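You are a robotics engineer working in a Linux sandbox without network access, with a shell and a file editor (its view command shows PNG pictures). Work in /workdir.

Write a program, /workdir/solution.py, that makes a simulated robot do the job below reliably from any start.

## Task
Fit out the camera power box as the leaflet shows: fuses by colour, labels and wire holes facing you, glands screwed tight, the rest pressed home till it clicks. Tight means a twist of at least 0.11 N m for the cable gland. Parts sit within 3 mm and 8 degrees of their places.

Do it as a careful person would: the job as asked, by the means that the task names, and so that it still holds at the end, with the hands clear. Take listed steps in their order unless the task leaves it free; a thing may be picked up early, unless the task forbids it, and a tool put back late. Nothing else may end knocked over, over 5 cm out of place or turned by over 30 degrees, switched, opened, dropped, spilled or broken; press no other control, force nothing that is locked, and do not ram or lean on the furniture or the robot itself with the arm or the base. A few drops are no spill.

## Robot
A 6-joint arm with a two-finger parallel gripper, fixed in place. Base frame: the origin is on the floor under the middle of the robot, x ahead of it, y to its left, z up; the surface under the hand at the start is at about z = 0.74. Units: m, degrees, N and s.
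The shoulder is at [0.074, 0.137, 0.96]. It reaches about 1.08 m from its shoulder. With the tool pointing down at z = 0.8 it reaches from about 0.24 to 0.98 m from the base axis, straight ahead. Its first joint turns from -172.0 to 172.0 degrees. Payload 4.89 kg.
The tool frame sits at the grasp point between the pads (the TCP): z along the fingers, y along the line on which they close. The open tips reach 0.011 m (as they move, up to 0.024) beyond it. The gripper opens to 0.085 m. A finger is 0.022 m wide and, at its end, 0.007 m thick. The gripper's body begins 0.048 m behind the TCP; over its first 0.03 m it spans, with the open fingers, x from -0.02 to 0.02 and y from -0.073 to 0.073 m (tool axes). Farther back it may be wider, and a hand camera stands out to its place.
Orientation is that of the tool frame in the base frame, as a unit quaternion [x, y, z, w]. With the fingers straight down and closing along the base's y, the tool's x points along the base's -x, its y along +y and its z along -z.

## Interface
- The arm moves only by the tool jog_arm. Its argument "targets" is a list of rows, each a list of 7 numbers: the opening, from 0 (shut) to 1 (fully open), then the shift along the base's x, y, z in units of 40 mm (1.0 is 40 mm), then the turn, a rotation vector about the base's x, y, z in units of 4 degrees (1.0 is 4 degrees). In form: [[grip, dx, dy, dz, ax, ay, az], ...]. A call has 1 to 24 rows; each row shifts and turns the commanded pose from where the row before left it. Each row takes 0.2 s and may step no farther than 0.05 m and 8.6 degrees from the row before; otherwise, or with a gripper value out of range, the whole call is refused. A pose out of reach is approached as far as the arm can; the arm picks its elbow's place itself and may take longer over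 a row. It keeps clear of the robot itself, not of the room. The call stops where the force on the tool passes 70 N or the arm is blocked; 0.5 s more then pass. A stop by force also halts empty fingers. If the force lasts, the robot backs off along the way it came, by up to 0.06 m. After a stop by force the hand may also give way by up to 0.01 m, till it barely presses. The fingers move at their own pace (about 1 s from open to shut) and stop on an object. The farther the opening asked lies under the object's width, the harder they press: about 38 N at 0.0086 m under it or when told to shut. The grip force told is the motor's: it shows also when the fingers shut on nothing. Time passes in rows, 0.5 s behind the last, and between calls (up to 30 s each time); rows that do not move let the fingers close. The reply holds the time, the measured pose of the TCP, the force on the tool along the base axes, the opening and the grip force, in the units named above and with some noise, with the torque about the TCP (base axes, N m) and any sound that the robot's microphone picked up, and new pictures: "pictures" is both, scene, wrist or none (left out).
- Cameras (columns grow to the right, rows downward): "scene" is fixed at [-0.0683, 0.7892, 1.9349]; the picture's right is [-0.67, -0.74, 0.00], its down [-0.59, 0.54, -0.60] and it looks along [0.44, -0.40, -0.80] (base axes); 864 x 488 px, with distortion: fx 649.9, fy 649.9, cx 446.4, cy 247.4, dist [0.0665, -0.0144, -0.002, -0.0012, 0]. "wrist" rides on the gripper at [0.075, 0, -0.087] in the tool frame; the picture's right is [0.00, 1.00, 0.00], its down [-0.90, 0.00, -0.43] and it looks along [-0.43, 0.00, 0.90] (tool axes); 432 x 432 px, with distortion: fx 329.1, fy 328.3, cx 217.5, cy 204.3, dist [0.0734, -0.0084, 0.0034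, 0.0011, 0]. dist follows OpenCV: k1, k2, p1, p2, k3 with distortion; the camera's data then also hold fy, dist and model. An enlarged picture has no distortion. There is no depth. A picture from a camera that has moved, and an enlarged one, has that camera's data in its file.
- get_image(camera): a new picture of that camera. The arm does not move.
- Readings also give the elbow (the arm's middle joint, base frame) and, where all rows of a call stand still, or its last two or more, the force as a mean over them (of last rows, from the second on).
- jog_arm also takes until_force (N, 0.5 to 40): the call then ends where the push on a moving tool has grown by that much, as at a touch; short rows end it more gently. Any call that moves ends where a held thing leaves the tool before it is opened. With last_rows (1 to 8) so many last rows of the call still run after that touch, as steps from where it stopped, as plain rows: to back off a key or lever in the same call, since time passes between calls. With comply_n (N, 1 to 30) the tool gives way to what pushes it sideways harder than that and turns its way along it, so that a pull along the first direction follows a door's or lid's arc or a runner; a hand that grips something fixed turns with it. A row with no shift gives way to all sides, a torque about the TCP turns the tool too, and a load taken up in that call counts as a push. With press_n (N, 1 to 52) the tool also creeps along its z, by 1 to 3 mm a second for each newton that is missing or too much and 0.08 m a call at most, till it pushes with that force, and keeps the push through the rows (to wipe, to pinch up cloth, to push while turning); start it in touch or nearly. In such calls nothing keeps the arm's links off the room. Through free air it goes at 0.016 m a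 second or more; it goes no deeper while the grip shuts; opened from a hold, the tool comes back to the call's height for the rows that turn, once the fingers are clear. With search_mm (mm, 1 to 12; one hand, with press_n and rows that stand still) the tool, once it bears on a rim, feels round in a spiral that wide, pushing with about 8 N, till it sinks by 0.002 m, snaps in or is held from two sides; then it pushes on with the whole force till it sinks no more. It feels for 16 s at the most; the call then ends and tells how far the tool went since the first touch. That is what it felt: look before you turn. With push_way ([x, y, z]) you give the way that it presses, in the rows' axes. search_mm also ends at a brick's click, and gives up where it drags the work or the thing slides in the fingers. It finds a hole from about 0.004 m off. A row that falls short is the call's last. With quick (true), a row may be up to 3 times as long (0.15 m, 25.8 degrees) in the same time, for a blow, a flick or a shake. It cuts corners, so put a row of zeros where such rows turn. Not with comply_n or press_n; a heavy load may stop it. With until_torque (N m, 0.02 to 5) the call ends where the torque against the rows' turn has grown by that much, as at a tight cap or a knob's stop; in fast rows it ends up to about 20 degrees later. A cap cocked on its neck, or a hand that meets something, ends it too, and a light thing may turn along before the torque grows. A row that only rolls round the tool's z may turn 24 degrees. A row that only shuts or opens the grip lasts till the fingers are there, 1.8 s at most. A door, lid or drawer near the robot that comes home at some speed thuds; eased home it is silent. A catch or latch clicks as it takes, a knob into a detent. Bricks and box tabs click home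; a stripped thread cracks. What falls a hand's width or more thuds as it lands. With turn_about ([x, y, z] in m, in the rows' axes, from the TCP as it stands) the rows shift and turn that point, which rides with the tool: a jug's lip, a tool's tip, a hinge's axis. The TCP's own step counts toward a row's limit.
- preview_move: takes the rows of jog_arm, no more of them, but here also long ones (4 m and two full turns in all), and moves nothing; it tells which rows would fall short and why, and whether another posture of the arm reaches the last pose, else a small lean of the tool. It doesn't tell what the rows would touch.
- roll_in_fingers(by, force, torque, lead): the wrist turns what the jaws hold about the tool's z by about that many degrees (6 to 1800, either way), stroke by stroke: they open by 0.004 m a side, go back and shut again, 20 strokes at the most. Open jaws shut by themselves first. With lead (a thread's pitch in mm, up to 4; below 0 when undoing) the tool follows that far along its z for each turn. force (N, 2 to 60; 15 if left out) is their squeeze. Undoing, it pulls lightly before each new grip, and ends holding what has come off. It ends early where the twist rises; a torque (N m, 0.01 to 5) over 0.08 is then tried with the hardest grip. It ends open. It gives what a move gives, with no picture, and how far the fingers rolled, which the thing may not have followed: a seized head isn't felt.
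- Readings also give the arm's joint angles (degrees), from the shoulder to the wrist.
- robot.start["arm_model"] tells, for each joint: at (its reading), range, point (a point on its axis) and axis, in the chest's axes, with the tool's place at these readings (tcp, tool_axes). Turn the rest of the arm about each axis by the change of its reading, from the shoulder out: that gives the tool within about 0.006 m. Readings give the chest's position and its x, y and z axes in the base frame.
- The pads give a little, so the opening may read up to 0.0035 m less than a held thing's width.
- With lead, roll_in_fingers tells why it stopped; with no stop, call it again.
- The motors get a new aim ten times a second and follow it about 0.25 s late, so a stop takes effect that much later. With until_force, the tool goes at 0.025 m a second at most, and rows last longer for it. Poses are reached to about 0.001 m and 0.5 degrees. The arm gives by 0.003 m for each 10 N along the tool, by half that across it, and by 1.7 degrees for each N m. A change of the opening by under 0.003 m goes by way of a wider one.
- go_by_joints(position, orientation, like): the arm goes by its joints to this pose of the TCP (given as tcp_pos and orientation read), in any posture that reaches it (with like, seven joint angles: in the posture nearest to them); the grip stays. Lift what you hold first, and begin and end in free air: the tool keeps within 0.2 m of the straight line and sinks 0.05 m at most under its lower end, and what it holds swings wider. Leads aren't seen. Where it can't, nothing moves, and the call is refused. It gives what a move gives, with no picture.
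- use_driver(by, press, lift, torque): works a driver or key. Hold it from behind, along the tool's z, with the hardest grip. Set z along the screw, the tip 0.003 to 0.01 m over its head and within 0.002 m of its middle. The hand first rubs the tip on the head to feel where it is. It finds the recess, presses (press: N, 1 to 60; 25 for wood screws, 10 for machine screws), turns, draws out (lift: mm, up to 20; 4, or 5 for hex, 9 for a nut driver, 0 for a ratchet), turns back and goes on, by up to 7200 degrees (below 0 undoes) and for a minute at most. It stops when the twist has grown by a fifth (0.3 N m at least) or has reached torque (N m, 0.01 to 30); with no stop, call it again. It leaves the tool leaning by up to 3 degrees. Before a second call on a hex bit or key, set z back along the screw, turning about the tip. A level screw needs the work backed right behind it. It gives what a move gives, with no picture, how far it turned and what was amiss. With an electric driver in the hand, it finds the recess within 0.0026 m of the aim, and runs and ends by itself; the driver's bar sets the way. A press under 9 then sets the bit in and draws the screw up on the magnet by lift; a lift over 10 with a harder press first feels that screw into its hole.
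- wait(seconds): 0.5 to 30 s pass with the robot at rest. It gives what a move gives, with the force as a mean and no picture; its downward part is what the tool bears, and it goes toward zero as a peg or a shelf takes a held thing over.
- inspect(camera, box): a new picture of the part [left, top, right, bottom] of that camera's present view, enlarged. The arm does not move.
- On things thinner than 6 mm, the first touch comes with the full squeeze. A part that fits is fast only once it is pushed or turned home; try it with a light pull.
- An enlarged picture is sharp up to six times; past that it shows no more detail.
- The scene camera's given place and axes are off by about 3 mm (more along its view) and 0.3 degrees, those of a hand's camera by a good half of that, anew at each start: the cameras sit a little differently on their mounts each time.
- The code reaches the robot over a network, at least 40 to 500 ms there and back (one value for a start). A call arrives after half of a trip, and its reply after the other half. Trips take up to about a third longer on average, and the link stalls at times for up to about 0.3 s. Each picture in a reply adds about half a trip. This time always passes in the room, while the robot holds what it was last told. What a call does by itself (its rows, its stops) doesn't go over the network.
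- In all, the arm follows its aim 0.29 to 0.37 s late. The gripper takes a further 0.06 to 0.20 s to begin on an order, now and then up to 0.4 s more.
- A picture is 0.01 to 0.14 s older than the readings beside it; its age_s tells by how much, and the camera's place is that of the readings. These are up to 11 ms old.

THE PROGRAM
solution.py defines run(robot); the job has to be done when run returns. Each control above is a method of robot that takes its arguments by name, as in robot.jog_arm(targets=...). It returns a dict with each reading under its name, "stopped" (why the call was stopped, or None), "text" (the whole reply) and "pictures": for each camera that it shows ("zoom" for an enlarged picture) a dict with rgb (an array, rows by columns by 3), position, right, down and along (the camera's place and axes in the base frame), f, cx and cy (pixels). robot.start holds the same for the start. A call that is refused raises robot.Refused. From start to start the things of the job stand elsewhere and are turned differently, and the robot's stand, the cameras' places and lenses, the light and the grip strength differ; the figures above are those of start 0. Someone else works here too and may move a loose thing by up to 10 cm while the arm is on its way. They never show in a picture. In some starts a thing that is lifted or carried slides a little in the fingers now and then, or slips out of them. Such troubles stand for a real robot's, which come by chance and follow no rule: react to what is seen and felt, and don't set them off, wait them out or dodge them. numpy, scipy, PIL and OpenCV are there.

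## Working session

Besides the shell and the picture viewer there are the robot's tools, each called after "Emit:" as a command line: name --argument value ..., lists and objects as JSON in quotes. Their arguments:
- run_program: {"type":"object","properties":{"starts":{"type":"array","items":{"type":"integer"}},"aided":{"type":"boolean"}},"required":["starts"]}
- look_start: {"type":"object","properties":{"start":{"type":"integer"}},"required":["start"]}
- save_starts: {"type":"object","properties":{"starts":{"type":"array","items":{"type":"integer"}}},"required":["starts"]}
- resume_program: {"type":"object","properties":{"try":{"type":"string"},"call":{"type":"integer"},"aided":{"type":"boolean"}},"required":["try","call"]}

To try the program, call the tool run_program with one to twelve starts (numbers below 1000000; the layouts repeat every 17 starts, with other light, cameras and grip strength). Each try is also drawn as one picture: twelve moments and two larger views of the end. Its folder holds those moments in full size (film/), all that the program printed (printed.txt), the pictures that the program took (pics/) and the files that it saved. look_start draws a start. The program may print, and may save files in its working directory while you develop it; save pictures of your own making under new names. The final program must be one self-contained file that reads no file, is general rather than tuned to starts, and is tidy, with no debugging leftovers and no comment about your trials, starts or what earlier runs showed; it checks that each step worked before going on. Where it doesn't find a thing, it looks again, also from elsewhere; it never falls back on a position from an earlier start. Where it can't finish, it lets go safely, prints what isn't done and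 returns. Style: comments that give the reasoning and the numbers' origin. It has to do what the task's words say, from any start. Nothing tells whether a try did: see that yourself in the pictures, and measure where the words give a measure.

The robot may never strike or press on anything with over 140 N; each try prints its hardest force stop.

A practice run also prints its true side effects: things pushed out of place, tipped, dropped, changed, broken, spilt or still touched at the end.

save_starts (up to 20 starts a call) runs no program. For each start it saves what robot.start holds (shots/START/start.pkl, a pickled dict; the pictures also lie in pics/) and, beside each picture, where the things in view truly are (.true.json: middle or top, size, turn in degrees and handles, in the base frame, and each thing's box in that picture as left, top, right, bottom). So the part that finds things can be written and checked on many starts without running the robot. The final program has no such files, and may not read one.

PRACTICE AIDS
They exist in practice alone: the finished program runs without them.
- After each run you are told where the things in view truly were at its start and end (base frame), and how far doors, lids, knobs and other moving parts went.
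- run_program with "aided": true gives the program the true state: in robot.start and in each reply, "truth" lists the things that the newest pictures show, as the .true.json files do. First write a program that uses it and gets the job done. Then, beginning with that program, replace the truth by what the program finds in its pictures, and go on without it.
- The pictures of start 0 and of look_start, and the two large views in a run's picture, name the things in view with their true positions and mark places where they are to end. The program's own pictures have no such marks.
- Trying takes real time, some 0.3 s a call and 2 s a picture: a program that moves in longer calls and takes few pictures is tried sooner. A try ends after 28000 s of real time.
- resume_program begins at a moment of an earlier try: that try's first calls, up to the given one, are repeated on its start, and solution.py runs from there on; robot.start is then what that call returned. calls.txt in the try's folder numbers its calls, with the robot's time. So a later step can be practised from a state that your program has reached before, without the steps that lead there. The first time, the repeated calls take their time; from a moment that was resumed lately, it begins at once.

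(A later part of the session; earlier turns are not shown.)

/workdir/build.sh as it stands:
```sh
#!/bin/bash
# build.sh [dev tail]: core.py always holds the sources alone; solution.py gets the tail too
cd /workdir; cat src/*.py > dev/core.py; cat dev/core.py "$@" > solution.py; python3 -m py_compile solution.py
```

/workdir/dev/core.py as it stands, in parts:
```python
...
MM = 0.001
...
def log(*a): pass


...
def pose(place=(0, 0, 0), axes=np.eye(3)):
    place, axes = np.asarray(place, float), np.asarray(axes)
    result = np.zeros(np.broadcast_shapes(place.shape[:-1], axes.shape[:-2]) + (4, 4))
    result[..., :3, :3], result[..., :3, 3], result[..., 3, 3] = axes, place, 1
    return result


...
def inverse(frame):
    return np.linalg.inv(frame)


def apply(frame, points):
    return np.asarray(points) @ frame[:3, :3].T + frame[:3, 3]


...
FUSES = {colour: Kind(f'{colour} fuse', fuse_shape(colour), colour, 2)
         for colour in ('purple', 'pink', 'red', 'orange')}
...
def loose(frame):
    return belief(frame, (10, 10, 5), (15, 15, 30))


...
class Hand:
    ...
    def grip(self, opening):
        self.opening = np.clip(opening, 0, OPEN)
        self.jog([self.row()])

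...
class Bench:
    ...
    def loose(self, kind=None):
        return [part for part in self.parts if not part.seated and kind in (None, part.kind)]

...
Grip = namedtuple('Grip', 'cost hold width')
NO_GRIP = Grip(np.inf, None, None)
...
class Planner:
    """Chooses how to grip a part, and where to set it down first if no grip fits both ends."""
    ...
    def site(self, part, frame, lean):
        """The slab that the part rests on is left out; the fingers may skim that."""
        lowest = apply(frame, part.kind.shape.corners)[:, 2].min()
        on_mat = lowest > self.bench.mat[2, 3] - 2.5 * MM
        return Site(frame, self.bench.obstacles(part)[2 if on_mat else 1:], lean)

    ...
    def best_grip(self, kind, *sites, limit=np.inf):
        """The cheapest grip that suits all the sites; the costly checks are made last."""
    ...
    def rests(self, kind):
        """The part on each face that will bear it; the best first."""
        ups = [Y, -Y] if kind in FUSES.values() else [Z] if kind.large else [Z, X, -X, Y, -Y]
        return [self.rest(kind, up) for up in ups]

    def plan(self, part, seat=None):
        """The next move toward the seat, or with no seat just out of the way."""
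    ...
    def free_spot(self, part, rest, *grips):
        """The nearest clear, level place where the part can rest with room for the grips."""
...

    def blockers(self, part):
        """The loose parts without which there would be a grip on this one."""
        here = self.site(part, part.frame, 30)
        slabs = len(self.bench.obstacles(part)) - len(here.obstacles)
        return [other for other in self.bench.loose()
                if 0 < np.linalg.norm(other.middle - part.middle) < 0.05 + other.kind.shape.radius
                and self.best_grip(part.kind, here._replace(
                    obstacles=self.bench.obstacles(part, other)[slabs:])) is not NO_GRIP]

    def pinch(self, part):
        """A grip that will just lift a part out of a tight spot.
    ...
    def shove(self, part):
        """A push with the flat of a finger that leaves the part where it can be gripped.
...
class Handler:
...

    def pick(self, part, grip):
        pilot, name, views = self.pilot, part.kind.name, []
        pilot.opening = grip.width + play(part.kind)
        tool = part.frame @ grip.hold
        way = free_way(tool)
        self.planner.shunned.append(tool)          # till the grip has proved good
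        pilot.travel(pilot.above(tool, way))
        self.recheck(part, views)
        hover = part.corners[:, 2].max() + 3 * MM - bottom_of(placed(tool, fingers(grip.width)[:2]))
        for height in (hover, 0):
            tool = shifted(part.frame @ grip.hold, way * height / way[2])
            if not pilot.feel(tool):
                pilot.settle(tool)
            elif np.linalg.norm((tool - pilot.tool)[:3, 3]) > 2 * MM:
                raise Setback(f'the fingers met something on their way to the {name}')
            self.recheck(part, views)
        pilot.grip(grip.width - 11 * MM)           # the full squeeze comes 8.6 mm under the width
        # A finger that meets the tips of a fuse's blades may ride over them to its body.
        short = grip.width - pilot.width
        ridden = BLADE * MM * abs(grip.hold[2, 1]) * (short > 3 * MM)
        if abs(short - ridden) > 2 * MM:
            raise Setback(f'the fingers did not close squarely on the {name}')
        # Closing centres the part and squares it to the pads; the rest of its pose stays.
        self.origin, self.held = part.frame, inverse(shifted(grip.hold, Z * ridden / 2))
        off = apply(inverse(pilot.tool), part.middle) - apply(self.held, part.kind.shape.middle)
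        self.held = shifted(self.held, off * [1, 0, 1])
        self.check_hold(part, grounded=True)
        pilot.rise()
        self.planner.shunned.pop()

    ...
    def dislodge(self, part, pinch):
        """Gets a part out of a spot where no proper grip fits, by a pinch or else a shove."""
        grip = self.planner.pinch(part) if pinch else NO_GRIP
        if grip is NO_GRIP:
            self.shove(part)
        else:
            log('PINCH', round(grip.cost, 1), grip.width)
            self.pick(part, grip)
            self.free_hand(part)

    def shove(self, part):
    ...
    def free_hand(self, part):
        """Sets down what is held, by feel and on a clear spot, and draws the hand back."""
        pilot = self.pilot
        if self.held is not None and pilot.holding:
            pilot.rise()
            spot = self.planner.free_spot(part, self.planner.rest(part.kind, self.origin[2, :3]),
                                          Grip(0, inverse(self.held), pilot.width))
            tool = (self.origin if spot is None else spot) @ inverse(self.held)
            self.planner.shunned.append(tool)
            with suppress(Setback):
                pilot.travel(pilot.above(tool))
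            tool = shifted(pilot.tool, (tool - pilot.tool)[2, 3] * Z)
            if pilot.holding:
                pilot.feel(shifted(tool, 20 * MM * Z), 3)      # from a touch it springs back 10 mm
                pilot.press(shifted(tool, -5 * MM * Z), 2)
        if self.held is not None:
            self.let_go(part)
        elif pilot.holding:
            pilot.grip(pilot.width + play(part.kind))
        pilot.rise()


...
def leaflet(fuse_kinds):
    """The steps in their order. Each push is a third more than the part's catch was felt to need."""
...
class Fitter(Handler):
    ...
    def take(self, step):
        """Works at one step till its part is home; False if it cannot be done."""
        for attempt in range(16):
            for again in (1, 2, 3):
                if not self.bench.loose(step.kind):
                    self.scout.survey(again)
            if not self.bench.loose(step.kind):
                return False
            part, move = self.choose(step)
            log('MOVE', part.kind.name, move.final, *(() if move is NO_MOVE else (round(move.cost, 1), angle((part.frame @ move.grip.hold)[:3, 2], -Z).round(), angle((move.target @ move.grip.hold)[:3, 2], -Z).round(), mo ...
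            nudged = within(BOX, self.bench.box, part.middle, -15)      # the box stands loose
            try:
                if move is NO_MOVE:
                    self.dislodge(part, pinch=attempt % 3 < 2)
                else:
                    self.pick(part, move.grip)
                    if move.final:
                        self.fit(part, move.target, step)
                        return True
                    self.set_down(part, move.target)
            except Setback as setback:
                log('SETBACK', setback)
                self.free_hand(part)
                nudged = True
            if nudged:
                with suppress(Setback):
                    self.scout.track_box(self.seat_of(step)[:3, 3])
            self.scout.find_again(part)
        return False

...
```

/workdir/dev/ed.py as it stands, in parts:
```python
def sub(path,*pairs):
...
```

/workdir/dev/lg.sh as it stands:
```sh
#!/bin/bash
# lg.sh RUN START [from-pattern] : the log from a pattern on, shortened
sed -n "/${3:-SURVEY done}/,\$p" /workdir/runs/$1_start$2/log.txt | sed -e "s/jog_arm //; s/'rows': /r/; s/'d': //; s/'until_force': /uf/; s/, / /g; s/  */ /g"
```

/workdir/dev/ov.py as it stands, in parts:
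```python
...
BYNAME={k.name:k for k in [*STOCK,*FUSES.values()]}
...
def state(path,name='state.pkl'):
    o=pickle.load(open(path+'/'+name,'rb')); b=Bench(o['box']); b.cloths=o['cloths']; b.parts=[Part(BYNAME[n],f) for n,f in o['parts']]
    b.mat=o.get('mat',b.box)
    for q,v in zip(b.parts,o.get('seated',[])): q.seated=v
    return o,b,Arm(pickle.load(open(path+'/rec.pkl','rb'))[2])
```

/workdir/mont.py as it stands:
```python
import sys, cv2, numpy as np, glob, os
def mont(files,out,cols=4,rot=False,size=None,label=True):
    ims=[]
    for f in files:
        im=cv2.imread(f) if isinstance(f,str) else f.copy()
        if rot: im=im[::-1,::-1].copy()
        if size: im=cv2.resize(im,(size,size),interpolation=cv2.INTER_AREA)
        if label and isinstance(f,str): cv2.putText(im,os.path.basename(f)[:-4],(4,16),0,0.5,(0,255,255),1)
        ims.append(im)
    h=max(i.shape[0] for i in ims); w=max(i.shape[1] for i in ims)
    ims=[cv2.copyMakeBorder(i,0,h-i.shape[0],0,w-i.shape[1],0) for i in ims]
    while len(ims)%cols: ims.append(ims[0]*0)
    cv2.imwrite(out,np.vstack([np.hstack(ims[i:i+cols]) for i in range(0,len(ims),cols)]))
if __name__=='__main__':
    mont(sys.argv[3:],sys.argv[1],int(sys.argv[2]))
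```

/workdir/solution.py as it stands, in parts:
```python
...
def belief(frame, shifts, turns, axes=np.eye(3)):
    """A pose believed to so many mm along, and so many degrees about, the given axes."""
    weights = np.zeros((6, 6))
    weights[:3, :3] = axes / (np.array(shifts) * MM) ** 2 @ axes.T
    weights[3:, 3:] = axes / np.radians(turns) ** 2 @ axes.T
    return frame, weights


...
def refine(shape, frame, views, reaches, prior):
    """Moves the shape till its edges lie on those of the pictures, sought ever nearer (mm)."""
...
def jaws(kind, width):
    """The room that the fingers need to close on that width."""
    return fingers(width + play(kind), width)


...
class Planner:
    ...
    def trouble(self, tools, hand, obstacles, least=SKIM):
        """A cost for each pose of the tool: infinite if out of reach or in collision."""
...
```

```bash
cd /workdir && cat dev/ov.py | head -50; cat dev/plans.py; cat dev/inbox.py; cat dev/ed.py; dev/lg.sh 013 28 | grep -v "{r3 " | awk '/dev\)/,/#378$/' | grep -E "MOVE|SETBACK|PINCH|measure|hold" | cut -c1-150 | head -20;  dev/lg.sh 013 29 | awk '/#675$/,/#716$/' | grep -E "MOVE|SETBACK|PINCH|measure|hold" | cut -c1-150 | head
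```

```text
from core import *
import pickle,sys,time
sys.path.insert(0,'/workdir')
from mont import mont
np.set_printoptions(precision=2,suppress=True,linewidth=200)
def overlay(view,items,scale=1,gain=1.0):
    im=np.clip(view.rgb*gain,0,255).astype(np.uint8)[:,:,::-1].copy()
    if scale!=1: im=cv2.resize(im,None,fx=scale,fy=scale,interpolation=cv2.INTER_CUBIC)
    for k,(shape,frame) in enumerate(items):
        p,_,c=shape.seen_edges(apply(inverse(frame),view.eye)); p=apply(frame,p); ok=view.shows(p)
        for (u,v),o in zip((view.project(p)+.5)*scale-.5,ok):
            if o and abs(u)<5000 and abs(v)<5000: cv2.circle(im,(int(round(u*8)),int(round(v*8))),8,[(0,255,255),(255,0,255),(255,255,0)][k%3],-1,cv2.LINE_AA,3)
    return im
import glob
def dataset(s):
    o=pickle.load(open(glob.glob(f'/workdir/runs/00[56]_start{s}/out.pkl')[0],'rb'))
    o['views']=[View(p,o['corr'],h) for p,h in o['survey']]
    o['closeups']=[(t,[View(p,o['corr'],h) for p,h in vs]) for t,vs in o['close']]
    mat=apply(o['box'],grid([-130,-115,115,130],np.arange(-150,151,10),[0])*MM)
    w=np.median(np.vstack([v.sample(v.rgb,mat[None])[0][v.shows(mat)] for v in o['views']]),0); o['white']=w
    for v in o['views']+[v for t,vs in o['closeups'] for v in vs]: v.white=np.float32(w)
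    return o
STARTS=(0,1,2,3,4,5,6,7,8,9,10,12,15)

COL=dict(purple=(200,0,130),pink=(200,150,255),red=(0,0,255),orange=(0,128,255),yellow=(0,255,255),green=(0,200,0),blue=(255,60,0),black=(90,90,90),grey=(255,255,200))
def paints(v): return np.uint8(np.clip(sum(v.paint(n)[...,None]*c for n,c in COL.items()),0,255))
KIND={'standby battery':BATTERY,'green terminal block':TERMINAL,'plug-in relay':RELAY,'surge guard':SURGE,'fuse cover':COVER,'red terminal cap':RED_CAP,'grey terminal cap':GREY_CAP,'cable gland':GLAND,**{c+' blade fuse':k for c,k in FUSES.items()}}
def differs(kind,a,b):
    if kind.round: return angle(a[:3,2],b[:3,2])
    return min(np.linalg.norm(turn_between(a,b@pose(axes=turn(Z,360/kind.folds*k)))) for k in range(kind.folds))
BYNAME={k.name:k for k in [*STOCK,*FUSES.values()]}
def topview(b,centre,half=60,px=400,extra=()):
    im=np.full((px,px,3),255,np.uint8); inv=inverse(b.box); c=apply(inv,centre)
    def draw(boxes,col):
        for bx in boxes:
            P=apply(inv,bx[0]+(grid([-1,1],[-1,1],[-1,1])*bx[4])@bx[1:4])-c
            cv2.polylines(im,[cv2.convexHull(np.int32(np.clip(px/2-P[:,[1,0]]/MM*px/2/half,-9000,9000)))],True,col,1,cv2.LINE_AA)
    draw(b.obstacles(*b.parts),(150,150,150))
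    for p in b.parts: draw(p.boxes,COL.get(p.kind.paint,(0,0,0)))
    for e in extra: draw(e,(0,0,0))
    return im
def state(path,name='state.pkl'):
    o=pickle.load(open(path+'/'+name,'rb')); b=Bench(o['box']); b.cloths=o['cloths']; b.parts=[Part(BYNAME[n],f) for n,f in o['parts']]
    b.mat=o.get('mat',b.box)
    for q,v in zip(b.parts,o.get('seated',[])): q.seated=v
    return o,b,Arm(pickle.load(open(path+'/rec.pkl','rb'))[2])
from ov import *
for d in sys.argv[1:]:
    o,bench,arm=state('/workdir/runs/'+d,'state.pkl'); pl=Planner(arm,bench); out=[]
    kinds=[p.kind for p in bench.parts if p.kind in FUSES.values()]
    for step in leaflet(kinds):
        base=bench.box@(pose(np.array([*TRAY,6])*MM) if step.kind in (RED_CAP,GREY_CAP) else np.eye(4)); seat=base@pose(np.array(step.seat)*MM)
        if not bench.loose(step.kind): out.append('?'); continue
        s=''
        for i in range(4):
            part,m=min([(p,pl.plan(p,seat)) for p in bench.loose(step.kind)],key=lambda x:x[1].cost)
            if m is NO_MOVE: s+='X'; break
            if i==0: s+=f'{m.cost:.0f}'
            part.frame=m.target
            if m.final: break
            s+='r'
        part.frame=seat; part.seated=True; out.append(s)
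    print(d,' '.join(out),flush=True)
from ov import *
import os,collections
# random resting poses inside the box, at the stage at which that part is carried
def cases(n=90):
    rng=np.random.default_rng(1); out=[]
    while len(out)<n:
        o,b,arm=state('/workdir/runs/011_start%d'%rng.choice([16,17,18,19,20,21,22,25,26,27]))
        steps=leaflet([p.kind for p in b.parts if p.kind in FUSES.values()]); k=rng.integers(len(steps))
        if steps[k].kind.large: continue
        def seat(s): return b.box@(pose(np.array([*TRAY,6])*MM) if s.kind in (RED_CAP,GREY_CAP) else np.eye(4))@pose(np.array(s.seat)*MM)
        for s in steps[:k]:
            p=b.loose(s.kind)[0]; p.frame=seat(s); p.seated=True
        s=steps[k]; p=b.loose(s.kind)[0]; obst=b.obstacles(p)
        ups=[Y,-Y]*4+[X] if s.kind in FUSES.values() else [Z,X,-X,Y,-Y]
        for t in range(200):
            xy=b.point(rng.uniform(-95,95),rng.uniform(-130,0) if s.kind.round else rng.uniform(-20,130),0); xy[2]=b.ground(xy)
            if np.linalg.norm(xy[:2]-seat(s)[:2,3])>0.08: continue
            f=pose(xy,turn(Z,rng.uniform(0,360)))@Planner.rest(s.kind,ups[rng.integers(len(ups))]).frame
            if clearance(placed(shifted(f,MM*Z),s.kind.shape.boxes)[None],obst)[0]>-0.001*s.kind.round: p.frame=f; out.append((b,arm,p,seat(s),'')); break
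    return out
def real():
    out=[]
    for s,n,name in ((28,814,'surge guard'),(29,485,'purple fuse'),(31,308,'gland'),(33,793,'terminal block'),(34,282,'gland'),(35,411,'red fuse')):
        o,b,arm=state(f'/workdir/runs/012_start{s}',f'st/{n}.pkl'); st=[t for t in leaflet([FUSES[c] for c in ('pink','purple','red','orange','purple')]) if t.kind.name==name][-1]
        out+=[(b,arm,p,b.box@pose(np.array(st.seat)*MM),s) for p in b.loose(BYNAME[name]) if within(BOX,b.box,p.middle)]
    return out
if __name__=='__main__':
    C=collections.defaultdict(str); t0=time.time(); tm=0
    for b,arm,p,seat,tag in real()+cases():
        pl=Planner(arm,b); t=time.time(); m=pl.plan(p,seat); r='.' if m.cost<50 else 'o'; tm=max(tm,time.time()-t)
        if m is NO_MOVE:
            try: pl.shove(p); r='s'
            except Setback: r='X'
        C['real' if tag else p.kind.name.split()[-1]]+=r
    for k,v in C.items(): print(k,v)
    print(collections.Counter(''.join(C.values())),round(time.time()-t0),round(tm,1))
def sub(path,*pairs):
    path='/workdir/src/'+[f for f in __import__('os').listdir('/workdir/src') if path in f][0]
    s=open(path).read()
    for a,b in zip(pairs[::2],pairs[1::2]):
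        if isinstance(a,tuple):
            i=s.index(a[0]); j=s.index(a[1],i) if a[1] else len(s); s=s[:i]+b+s[j:]
        else:
            assert s.count(a)==1,(path,a,s.count(a)); s=s.replace(a,b)
    open(path,'w').write(s)
SETBACK the arm stopped on its way #260
measure orange fuse 2 0.66 0.0 [ 7.51 117.08 19.28] 98
measure orange fuse 4 0.74 0.07 [ 14.08 115.22 18.59] 180
measure orange fuse 6 0.7 0.13 [ 13.82 115.09 19.01] 179
MOVE orange fuse False #276
SETBACK the fingers cannot get at the orange fuse #276
measure orange fuse 2 0.77 0.11 [ 13.6 115.14 18.53] 179
measure orange fuse 4 0.72 0.1 [ 13.59 115.18 18.52] 180
measure orange fuse 6 0.72 0.07 [ 13.6 115.03 18.52] 180
MOVE orange fuse False #290
PINCH 5.2 0.003
hold orange fuse #306 d [-0.63 0.13 -0.01] r [-0.65 0.17 0.3 ] [0.88]
measure orange fuse 2 0.76 0.09 [-126.99 61.19 9.51] 180
measure orange fuse 4 0.76 0.21 [-126.89 61.14 9.51] 180
measure orange fuse 6 0.72 0.21 [-126.94 61.01 9.23] 180
MOVE terminal block False 4.1 0.0 0.0 [ 0. 0. 31.23] #327
hold terminal block #338 d [-0.4 0.01 -0. ] r [-1.09 -0.86 -0.1 ] [0.79]
hold terminal block #341 d [0. 0. 0.] r [0. 0. 0.] [0.79]
hold terminal block #343 d [0. 0. 0.] r [0. 0. 0.] [0.83]
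measure terminal block 2 0.92 0.18 [-129.4 99.67 11.83] 1
MOVE purple fuse False #675
PINCH 6.4 0.0055
hold purple fuse #687 d [ 0.32 -0.12 0. ] r [ 2.25 -0.21 -1.12] [0.62]
measure purple fuse 2 0.87 0.1 [-135.8 -2.03 9.96] 90
MOVE purple fuse True 26.5 48.0 42.0 [28.5 -0. 26.36] #699
SETBACK the purple fuse is not where it was #701
measure orange fuse 2 0.57 0.02 [-38.07 85.23 21.39] 83
measure orange fuse 4 0.63 0.0 [-18.41 79.36 23.85] 59
measure orange fuse 6 0.64 0.03 [-11.55 80.84 30.84] 179
MOVE terminal block False 4.1 0.0 0.0 [ 0. 0. 31.23] #716
```

```bash
cd /workdir && dev/lg.sh 013 29 | grep -E "MOVE|SETBACK|PINCH|measure|PROUD|dev\)" | awk '/#330$/,/#737$/' | cut -c1-120 | tail -62; cd dev; cat > /tmp/a.py <<'E'
import sys; sys.path.insert(0,'/workdir/dev')
from ov import *
o,b,arm=state('/workdir/runs/013_start29','st/716.pkl')
for p in b.parts: print(p.kind.name,p.seated,apply(inverse(b.box),p.middle)/MM,(inverse(b.box)@p.frame)[2,:3]) if 'fuse' in p.kind.name else 0
E
python3 /tmp/a.py
```

```text
SETBACK the arm stopped on its way #330
measure terminal block 2 0.73 0.12 [ 34.19 402.52 3.96] 0
measure terminal block 4 0.76 0.13 [ 34.06 402.54 4.02] 0
measure terminal block 6 0.75 0.12 [ 34.08 402.47 4.07] 0
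measure purple fuse 2 0.57 0.18 [ 25.51 175.04 1.77] 57
measure purple fuse 4 0.75 0.31 [ 25.25 174.94 2.35] 89
measure purple fuse 6 0.75 0.28 [ 25.14 175.11 2.69] 89
MOVE purple fuse False #376
PINCH 9.8 0.0175
measure purple fuse 2 0.91 0.13 [ 70.02 201.24 2.74] 90
MOVE purple fuse False 27.2 0.0 0.0 [ 0. 22.46 15.65] #401
measure purple fuse 2 0.87 0.09 [ 29.58 -180.6 2.43] 91
MOVE purple fuse True 20.3 60.0 30.0 [ 0. 19.89 29.11] #421
 #447 t=893.0 {'press_n': 8 'search_mm': 2 'push_way': [0 0 -1] r4 [0.0 0.0 0.0]} p=[643.1 366.8 791.5] F=[-0.72 -0.06 7
PROUD purple fuse 1.5 True snap
measure pink fuse 2 0.92 0.1 [-144.91 314.24 3.25] 90
measure purple fuse 2 0.86 0.1 [-43.17 108.05 18.28] 90
measure purple fuse 2 0.61 0.06 [-33.57 102.87 18.96] 96
measure purple fuse 4 0.72 0.11 [-37. 107.93 18.89] 90
measure purple fuse 6 0.74 0.13 [-36.98 107.93 18.94] 90
measure orange fuse 2 0.89 0.12 [-191.54 356.54 -4.99] 92
MOVE orange fuse True 22.8 54.0 36.0 [ 0. 21.43 26.84] #533
 #558 t=1056.2 {'press_n': 8 'search_mm': 2 'push_way': [0 0 -1] r4 [0.0 0.0 0.0]} p=[643.4 336.9 788.3] F=[-0.55 -0.35 
PROUD orange fuse 0.4 True snap
MOVE red fuse False 31.5 0.0 0.0 [-4.5 22.47 9.4 ] #565
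measure red fuse 2 0.88 0.09 [ 9.78 -199.68 2.9 ] 91
MOVE red fuse True 20.3 60.0 30.0 [ 0. 19.89 29.11] #587
 #608 t=1145.5 {'press_n': 8 'search_mm': 2 'push_way': [0 0 -1] r4 [0.0 0.0 0.0]} p=[643.5 315.7 791.2] F=[0.2 -0.82 6.
PROUD red fuse 0.8 True snap
MOVE purple fuse False #615
PINCH 6.2 0.003
SETBACK the fingers did not close squarely on the purple fuse #631
measure purple fuse 2 0.89 0.21 [-43.16 108.3 18.58] 89
MOVE purple fuse False #639
PINCH 6.7 0.003
SETBACK the fingers did not close squarely on the purple fuse #652
measure purple fuse 2 0.74 0.14 [-37.06 107.61 18.6 ] 91
measure purple fuse 4 0.71 0.13 [-37.14 107.89 18.44] 90
measure purple fuse 6 0.71 0.22 [-37.04 107.82 18.66] 90
MOVE purple fuse False #669
SETBACK the fingers cannot get at the purple fuse #669
measure purple fuse 2 0.87 0.16 [-43.22 107.89 18.84] 89
MOVE purple fuse False #675
PINCH 6.4 0.0055
measure purple fuse 2 0.87 0.1 [-135.8 -2.03 9.96] 90
MOVE purple fuse True 26.5 48.0 42.0 [28.5 -0. 26.36] #699
SETBACK the purple fuse is not where it was #701
measure orange fuse 2 0.57 0.02 [-38.07 85.23 21.39] 83
measure orange fuse 4 0.63 0.0 [-18.41 79.36 23.85] 59
measure orange fuse 6 0.64 0.03 [-11.55 80.84 30.84] 179
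MOVE terminal block False 4.1 0.0 0.0 [ 0. 0. 31.23] #716
measure terminal block 2 0.91 0.17 [-130.29 59.73 12.01] 0
MOVE terminal block False 4.0 0.0 0.0 [ 0. 0. 31.23] #737
fuse cover False [109.37 340.88  14.04] [0. 0. 1.]
purple fuse True [-11.77 107.64  25.62] [0.01 0.01 1.  ]
pink fuse False [-144.91  314.22    3.21] [-0. -1.  0.]
orange fuse True [-11.94  81.21  24.48] [-0.01  0.05  1.  ]
red fuse True [-12.15  54.18  24.86] [ 0. -0.  1.]
purple fuse False [-135.8    -2.03    9.97] [ 1.  0. -0.]
```

```bash
cd /workdir/dev && cat > /tmp/e.py <<'E'
import sys; sys.path.insert(0,'/workdir/dev')
from ed import sub
sub('60_',
'''    def blockers(self, part):
        """The loose parts without which there would be a grip on this one."""
        here = self.site(part, part.frame, 30)
''',
'''    def refuge(self, part, origin, grip):
        """Where to put a held part down as it lay, with room for a better grip if that can be had."""
        rest = self.rest(part.kind, origin[2, :3])
        better = min((self.best_grip(part.kind, rest, other) for other in self.rests(part.kind)),
                     key=lambda other: other.cost)
        for second in (better, NO_GRIP):
            spot = self.free_spot(part, rest, grip, second)
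            if spot is not None:
                return spot
        return origin

    def blockers(self, part):
        """The loose parts that alone keep the fingers from this one."""
        here = self.site(part, part.frame, 30)
        if self.best_grip(part.kind, here) is not NO_GRIP:
            return []
''')
sub('70_',
'    def pick(self, part, grip):\n','    def pick(self, part, grip, slack=2 * MM):\n        """Grips and lifts the part; the width felt may differ from the planned one by the slack."""\n',
'if abs(short - ridden) > 2 * MM:','if abs(short - ridden) > slack:',
'            self.pick(part, grip)\n','            self.pick(part, grip, 6 * MM)\n',
('            spot = self.planner.free_spot(part, self.planner.rest(','            self.planner.shunned.append(tool)\n            with suppress'),
'''            grip = Grip(0, inverse(self.held), pilot.width)
            tool = self.planner.refuge(part, self.origin, grip) @ grip.hold
''')
E
python3 /tmp/e.py && cd .. && ./build.sh && cat > /tmp/a.py <<'E'
import sys; sys.path.insert(0,'/workdir/dev')
from ov import *
for run,n,name in (('013_start28',327,'orange fuse'),('013_start29',716,'purple fuse'),('013_start40',886,'terminal block'),('013_start40',1486,'relay')):
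    o,b,arm=state('/workdir/runs/'+run,f'st/{n}.pkl'); pl=Planner(arm,b)
    st=[t for t in leaflet([FUSES[c] for c in ('pink','purple','red','orange','purple')]) if t.kind.name==name][-1]; seat=b.box@pose(np.array(st.seat)*MM)
    for p in b.loose(BYNAME[name]):
        t=time.time(); print(run,name,apply(inverse(b.box),p.middle)/MM,p.frame[2,:3],'plan',pl.plan(p,seat).cost,'blockers',len(pl.blockers(p)))
        rest=pl.rest(p.kind,p.frame[2,:3]); print('  better',[round(pl.best_grip(p.kind,rest,r).cost,1) for r in pl.rests(p.kind)])
        try: s=pl.shove(p); print('  shove',s[0],s[2]/MM)
        except Setback as e: print('  ',e)
        g=pl.pinch(p)
        if g is not NO_GRIP:
            p.frame=pl.refuge(p,p.frame,g); print('  pinch',round(g.cost,1),'->',apply(inverse(b.box),p.middle)/MM,'plan',pl.plan(p,seat).cost,round(time.time()-t,1))
E
export OMP_NUM_THREADS=1 OPENBLAS_NUM_THREADS=1; python3 /tmp/a.py
```

```text
013_start28 orange fuse [-126.91   61.01    9.21] [ 0.  0. -1.] plan inf blockers 0
  better [inf, inf]
  shove 0.085 [-4.66 17.39  0.  ]
  pinch 2.6 -> [-129.66   59.89    9.4 ] plan inf 3.4
013_start29 purple fuse [-135.8    -2.03    9.97] [ 1.  0. -0.] plan inf blockers 0
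  better [np.float64(19.5), np.float64(19.5)]
  shove 0.085 [-6.89 16.63  0.  ]
  pinch 2.6 -> [  10.   -180.      9.55] plan 16.110879721148265 3.5
013_start40 terminal block [-129.25  100.03    6.7 ] [ 1. -0. -0.] plan inf blockers 0
  better [np.float64(9.2), np.float64(3.2), inf, inf, inf]
  shove 0.05 [-4.66 17.39  0.  ]
  pinch 4.5 -> [-129.6   160.35    7.  ] plan 17.964894196721914 3.0
013_start40 relay [ 24.51 455.37   8.67] [ 0. -0.  1.] plan inf blockers 0
  better [np.float64(2.4), np.float64(8.3), np.float64(8.3), np.float64(7.9), np.float64(7.9)]
  shove 0.05 [-16.63   6.89   0.  ]
  pinch 8.1 -> [  10.71 -179.52   16.5 ] plan 2.6419163618542147 0.6
```

```bash
cd /workdir/dev && cat > /tmp/e.py <<'E'
import sys; sys.path.insert(0,'/workdir/dev')
from ed import sub
sub('60_',
('    def rests(self, kind):','    def plan(self'),
'''    def rests(self, part):
        """The part on each face that will bear it; the best first."""
        kind = part.kind
        ups = [Z] if kind.large else [Z, X, -X, Y, -Y]
        if kind in FUSES.values():      # it lies safest flat, but from its head can only be put on end
            ups = [Y, -Y] if part.frame[2, 2] > -0.7 else [X, -X]
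        return [self.rest(kind, up) for up in ups]

''',
'rests, detours = self.rests(kind), []','rests, detours = self.rests(part), []',
'for other in self.rests(part.kind))','for other in self.rests(part))')
E
python3 /tmp/e.py && cd .. && grep -n "rests(" src/* dev/*.py | grep -v core.py; ./build.sh; sed -i 's/pl.rests(p.kind)/pl.rests(p)/' /tmp/a.py; export OMP_NUM_THREADS=1 OPENBLAS_NUM_THREADS=1; python3 /tmp/a.py; grep -n "log(" src/* | cut -c1-140; cat dev/lint.py
```

```text
src/60_plan.py:153:    def rests(self, part):
src/60_plan.py:179:        rests, detours = self.rests(part), []
src/60_plan.py:223:        better = min((self.best_grip(part.kind, rest, other) for other in self.rests(part)),
013_start28 orange fuse [-126.91   61.01    9.21] [ 0.  0. -1.] plan 27.12055534803984 blockers 0
  better [np.float64(10.0), np.float64(10.0)]
  shove 0.085 [-4.66 17.39  0.  ]
  pinch 2.6 -> [-129.66   59.89    9.4 ] plan 27.170493755034713 3.3
013_start29 purple fuse [-135.8    -2.03    9.97] [ 1.  0. -0.] plan inf blockers 0
  better [np.float64(19.5), np.float64(19.5)]
  shove 0.085 [-6.89 16.63  0.  ]
  pinch 2.6 -> [  10.   -180.      9.55] plan 16.110879721148265 3.4
013_start40 terminal block [-129.25  100.03    6.7 ] [ 1. -0. -0.] plan inf blockers 0
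  better [np.float64(9.2), np.float64(3.2), inf, inf, inf]
  shove 0.05 [-4.66 17.39  0.  ]
  pinch 4.5 -> [-129.6   160.35    7.  ] plan 17.964894196721914 2.8
013_start40 relay [ 24.51 455.37   8.67] [ 0. -0.  1.] plan inf blockers 0
  better [np.float64(2.4), np.float64(8.3), np.float64(8.3), np.float64(7.9), np.float64(7.9)]
  shove 0.05 [-16.63   6.89   0.  ]
  pinch 8.1 -> [  10.71 -179.52   16.5 ] plan 2.6419163618542147 0.6
src/10_geometry.py:24:def log(*a): pass
src/55_scout.py:68:                log('box', distance, (box - bench.box)[:3, 3] / MM, turn_between(bench.box, box)[2].round(2))
src/55_scout.py:76:            log('box lost', distance, found is None)
src/55_scout.py:170:            log('measure', kind.name, len(views), round(merit, 2), round(merit - rival, 2), apply(inverse(self.bench.box
src/70_handle.py:28:        log('recheck', part, views[-1], frame, edges, paint)
src/70_handle.py:76:        log('hold', part, view, frame, edges)
src/70_handle.py:112:            log('PINCH', round(grip.cost, 1), grip.width)
src/80_job.py:51:            log('MOVE', part.kind.name, move.final, *(() if move is NO_MOVE else (round(move.cost, 1), angle((part.frame @ 
src/80_job.py:63:                log('SETBACK', setback)
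src/80_job.py:81:            log('PROUD', kind.name, proud and round(proud / MM, 1), home, pilot.sounds)
src/80_job.py:104:            log('AT', off / MM, pilot.sounds)
src/80_job.py:113:            log('AT', (pilot.tool - tool)[:3, 3] / MM)
src/80_job.py:121:                log('PRESSED', search, (pilot.tool - tool)[:3, 3] / MM, pilot.sounds)
src/80_job.py:158:        log('seated', part, views[-1], frame, edges, paint)
src/80_job.py:159:        log('SEATED', kind.name, step.seat[1], off / MM, turn_between(seat, frame), round(edges, 2), round(paint, 2), roun
src/80_job.py:188:        log('SURVEY done', fitter)
import ast,builtins,sys
t=ast.parse(open('/workdir/dev/core.py').read()); names=set(dir(builtins)); used=set(); attrs=set(); defs=set()
for n in ast.walk(t):
    if isinstance(n,ast.Name): (names if isinstance(n.ctx,ast.Store) else used).add(n.id)
    elif isinstance(n,ast.arg): names.add(n.arg)
    elif isinstance(n,(ast.FunctionDef,ast.ClassDef)): names.add(n.name); defs.add(n.name)
    elif isinstance(n,ast.alias): names.add(n.asname or n.name)
    elif isinstance(n,ast.ExceptHandler): names.add(n.name)
    elif isinstance(n,ast.Attribute):
        if isinstance(n.ctx,ast.Store): defs.add(n.attr)
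        else: attrs.add((ast.unparse(n.value).split('.')[-1],n.attr))
print('undefined',used-names,{a for o,a in attrs if o in('self','pilot','scout','bench','planner','part','kind','view','arm','shape') and a not in defs})
print('unused',(names|defs)-set(dir(builtins))-used-{a for o,a in attrs})
```

```bash
cd /workdir/dev && cat > /tmp/e.py <<'E'
import sys; sys.path.insert(0,'/workdir/dev')
from ed import sub
sub('80_',"Each push is a third more than the part's catch was felt to need.","Each push is a third more than the force at which the catch gives.")
sub('50_',"# how far the aim must sink for each newton pressed, as measured","# the aim's sink for each newton pressed: the arm's 0.3 mm and half again")
E
python3 /tmp/e.py; cat > /workdir/final.sh <<'E'
#!/bin/bash
# final.sh: solution.py from the sources, without the log calls
cd /workdir; cat src/*.py > dev/core.py
python3 - <<'P'
import re
s=open('/workdir/dev/core.py').read()
s=s.replace("def log(*a): pass\n\n\n","")
s=s.replace("            except Setback as setback:\n                log(","            except Setback:\n                log(")
s=re.sub(r'(?m)^ *log\(.*\n','',s)
assert 'log' not in s
open('/workdir/solution.py','w').write(s)
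P
python3 -m py_compile solution.py; sed 's#dev/core.py#solution.py#' dev/lint.py | python3 -; awk 'length>112' solution.py | wc -l; wc solution.py
E
chmod +x /workdir/final.sh; /workdir/final.sh; cd /workdir; awk 'length>112 {print FNR": "length}' solution.py; grep -n -i -E "start|trial|\brun\b|debug|pickle|open\(" solution.py
```

```text
undefined set() set()
unused {'_', 'run'}
4
  2082  12967 103797 solution.py
1423: 166
1582: 115
1940: 247
2048: 214
154:    start = (points - boxes[:, :1]) @ axes
156:    one, other = (-boxes[:, 4:] - start) / way, (boxes[:, 4:] - start) / way
831:    def fitted(start, *trusts):
834:            start = refine(shape, start, [view], (1.5, 1, 0.7, 0.5), belief(start, shifts, (2, twist, 2), axes))
835:        return agreement(kind, start, [view])[0], start
839:        starts = [shifted(turned_about(middle, turn(closing, twist)) @ frame, slide * across)
841:        other, slid = max((fitted(start, 1, 2) for start in starts), key=lambda fit: fit[0])
921:    """Kinematics of the six joints, in the posture that the arm starts in.
928:    def __init__(self, start):
929:        model, chest = start['arm_model'], np.array(start['chest position'])
995:        self.robot, self.arm = robot, Arm(robot.start)
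997:        self._take(robot.start)
1272:        yield from map(View, pilot.robot.start['pictures'].values())
2041:        starts = [shifted(seat, height * MM * Z) for height in np.arange(0, min(step.depth, 7), 3)]
2042:        frames = [refine(kind.shape, start, views, (2, 1.5, 1, 0.6), belief(start, (1, 1, 2), (1, 1, 2)))
2043:                  for start in starts]
2068:def run(robot):Traceback (most recent call last):
  File "<stdin>", line 6, in <module>
AssertionError
```

```bash
cd /workdir; grep -n "log" src/* | grep -v "^[^:]*:[0-9]*: *log(" ; sed -n 20,28p src/10_*; awk 'length>110 {print FILENAME": "FNR": "$0}' src/* | grep -v "log("
```

```text
src/10_geometry.py:24:def log(*a): pass
src/30_view.py:148:    closed = cv2.morphologyEx(np.uint8(green > 0.5), cv2.MORPH_CLOSE, np.ones((9, 9)))
src/37_find.py:18:        return cv2.morphologyEx(strip, cv2.MORPH_CLOSE, np.ones((3, 3)))
MM = 0.001
X, Y, Z = np.eye(3)


def log(*a): pass


class Setback(Exception):
    """A step did not work; the caller looks again and retries."""
src/37_find.py: 122:             start = refine(shape, start, [view], (1.5, 1, 0.7, 0.5), belief(start, shifts, (2, twist, 2), axes))
src/60_plan.py: 140:                         cost[chosen] += self.trouble(site.frame @ holds[chosen], jaws(kind, width), site.obstacles)
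```

```bash
cd /workdir; cat > /tmp/e.py <<'E'
import sys; sys.path.insert(0,'/workdir/dev')
from ed import sub
sub('37_',"start = refine(shape, start, [view], (1.5, 1, 0.7, 0.5), belief(start, shifts, (2, twist, 2), axes))","start = refine(shape, start, [view], (1.5, 1, 0.7, 0.5),\n                           belief(start, shifts, (2, twist, 2), axes))")
sub('60_',"cost[chosen] += self.trouble(site.frame @ holds[chosen], jaws(kind, width), site.obstacles)","cost[chosen] += self.trouble(site.frame @ holds[chosen], jaws(kind, width),\n                                                     site.obstacles)")
E
python3 /tmp/e.py; sed -i "s/assert 'log' not in s/assert 'log(' not in s/" final.sh; ./final.sh; tail -32 solution.py; md5sum solution.py
```

```text
undefined set() set()
unused {None, 'run', '_'}
0
  2066  12827 102488 solution.py
            part.frame = seat
            return None
        part.frame = frame
        return off[2]

    def press_home(self, part, force):
        """Presses on the part's top with the shut fingertips."""
        pilot = self.pilot
        pilot.grip(0)
        top = np.r_[part.middle[:2], part.corners[:, 2].max()]
        tool = pose(top + tip(0) * Z, DOWN)
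        pilot.travel(pilot.above(shifted(tool, 8 * MM * Z)))
        if not pilot.feel(shifted(tool, 3 * MM * Z)):
            pilot.settle(shifted(tool, 3 * MM * Z))
            pilot.press(shifted(tool, -6 * MM * Z), force)
        pilot.rise()


def run(robot):
    try:
        fitter = Fitter(robot)
    except Setback as setback:
        print(f'Nothing is fitted: {setback}.')
        return
    steps = leaflet(fitter.scout.fuse_kinds)
    with suppress(Setback):
        fitter.scout.survey()
        while steps and fitter.take(steps[0]):
            steps.pop(0)
    fitter.pilot.opening = OPEN
    fitter.pilot.rise()
    print('Not fitted: ' + ', '.join(step.kind.name for step in steps) if steps else 'The box is fitted out.')
85fe074f1b36db49368aa5fe44b45dfb  solution.py
```

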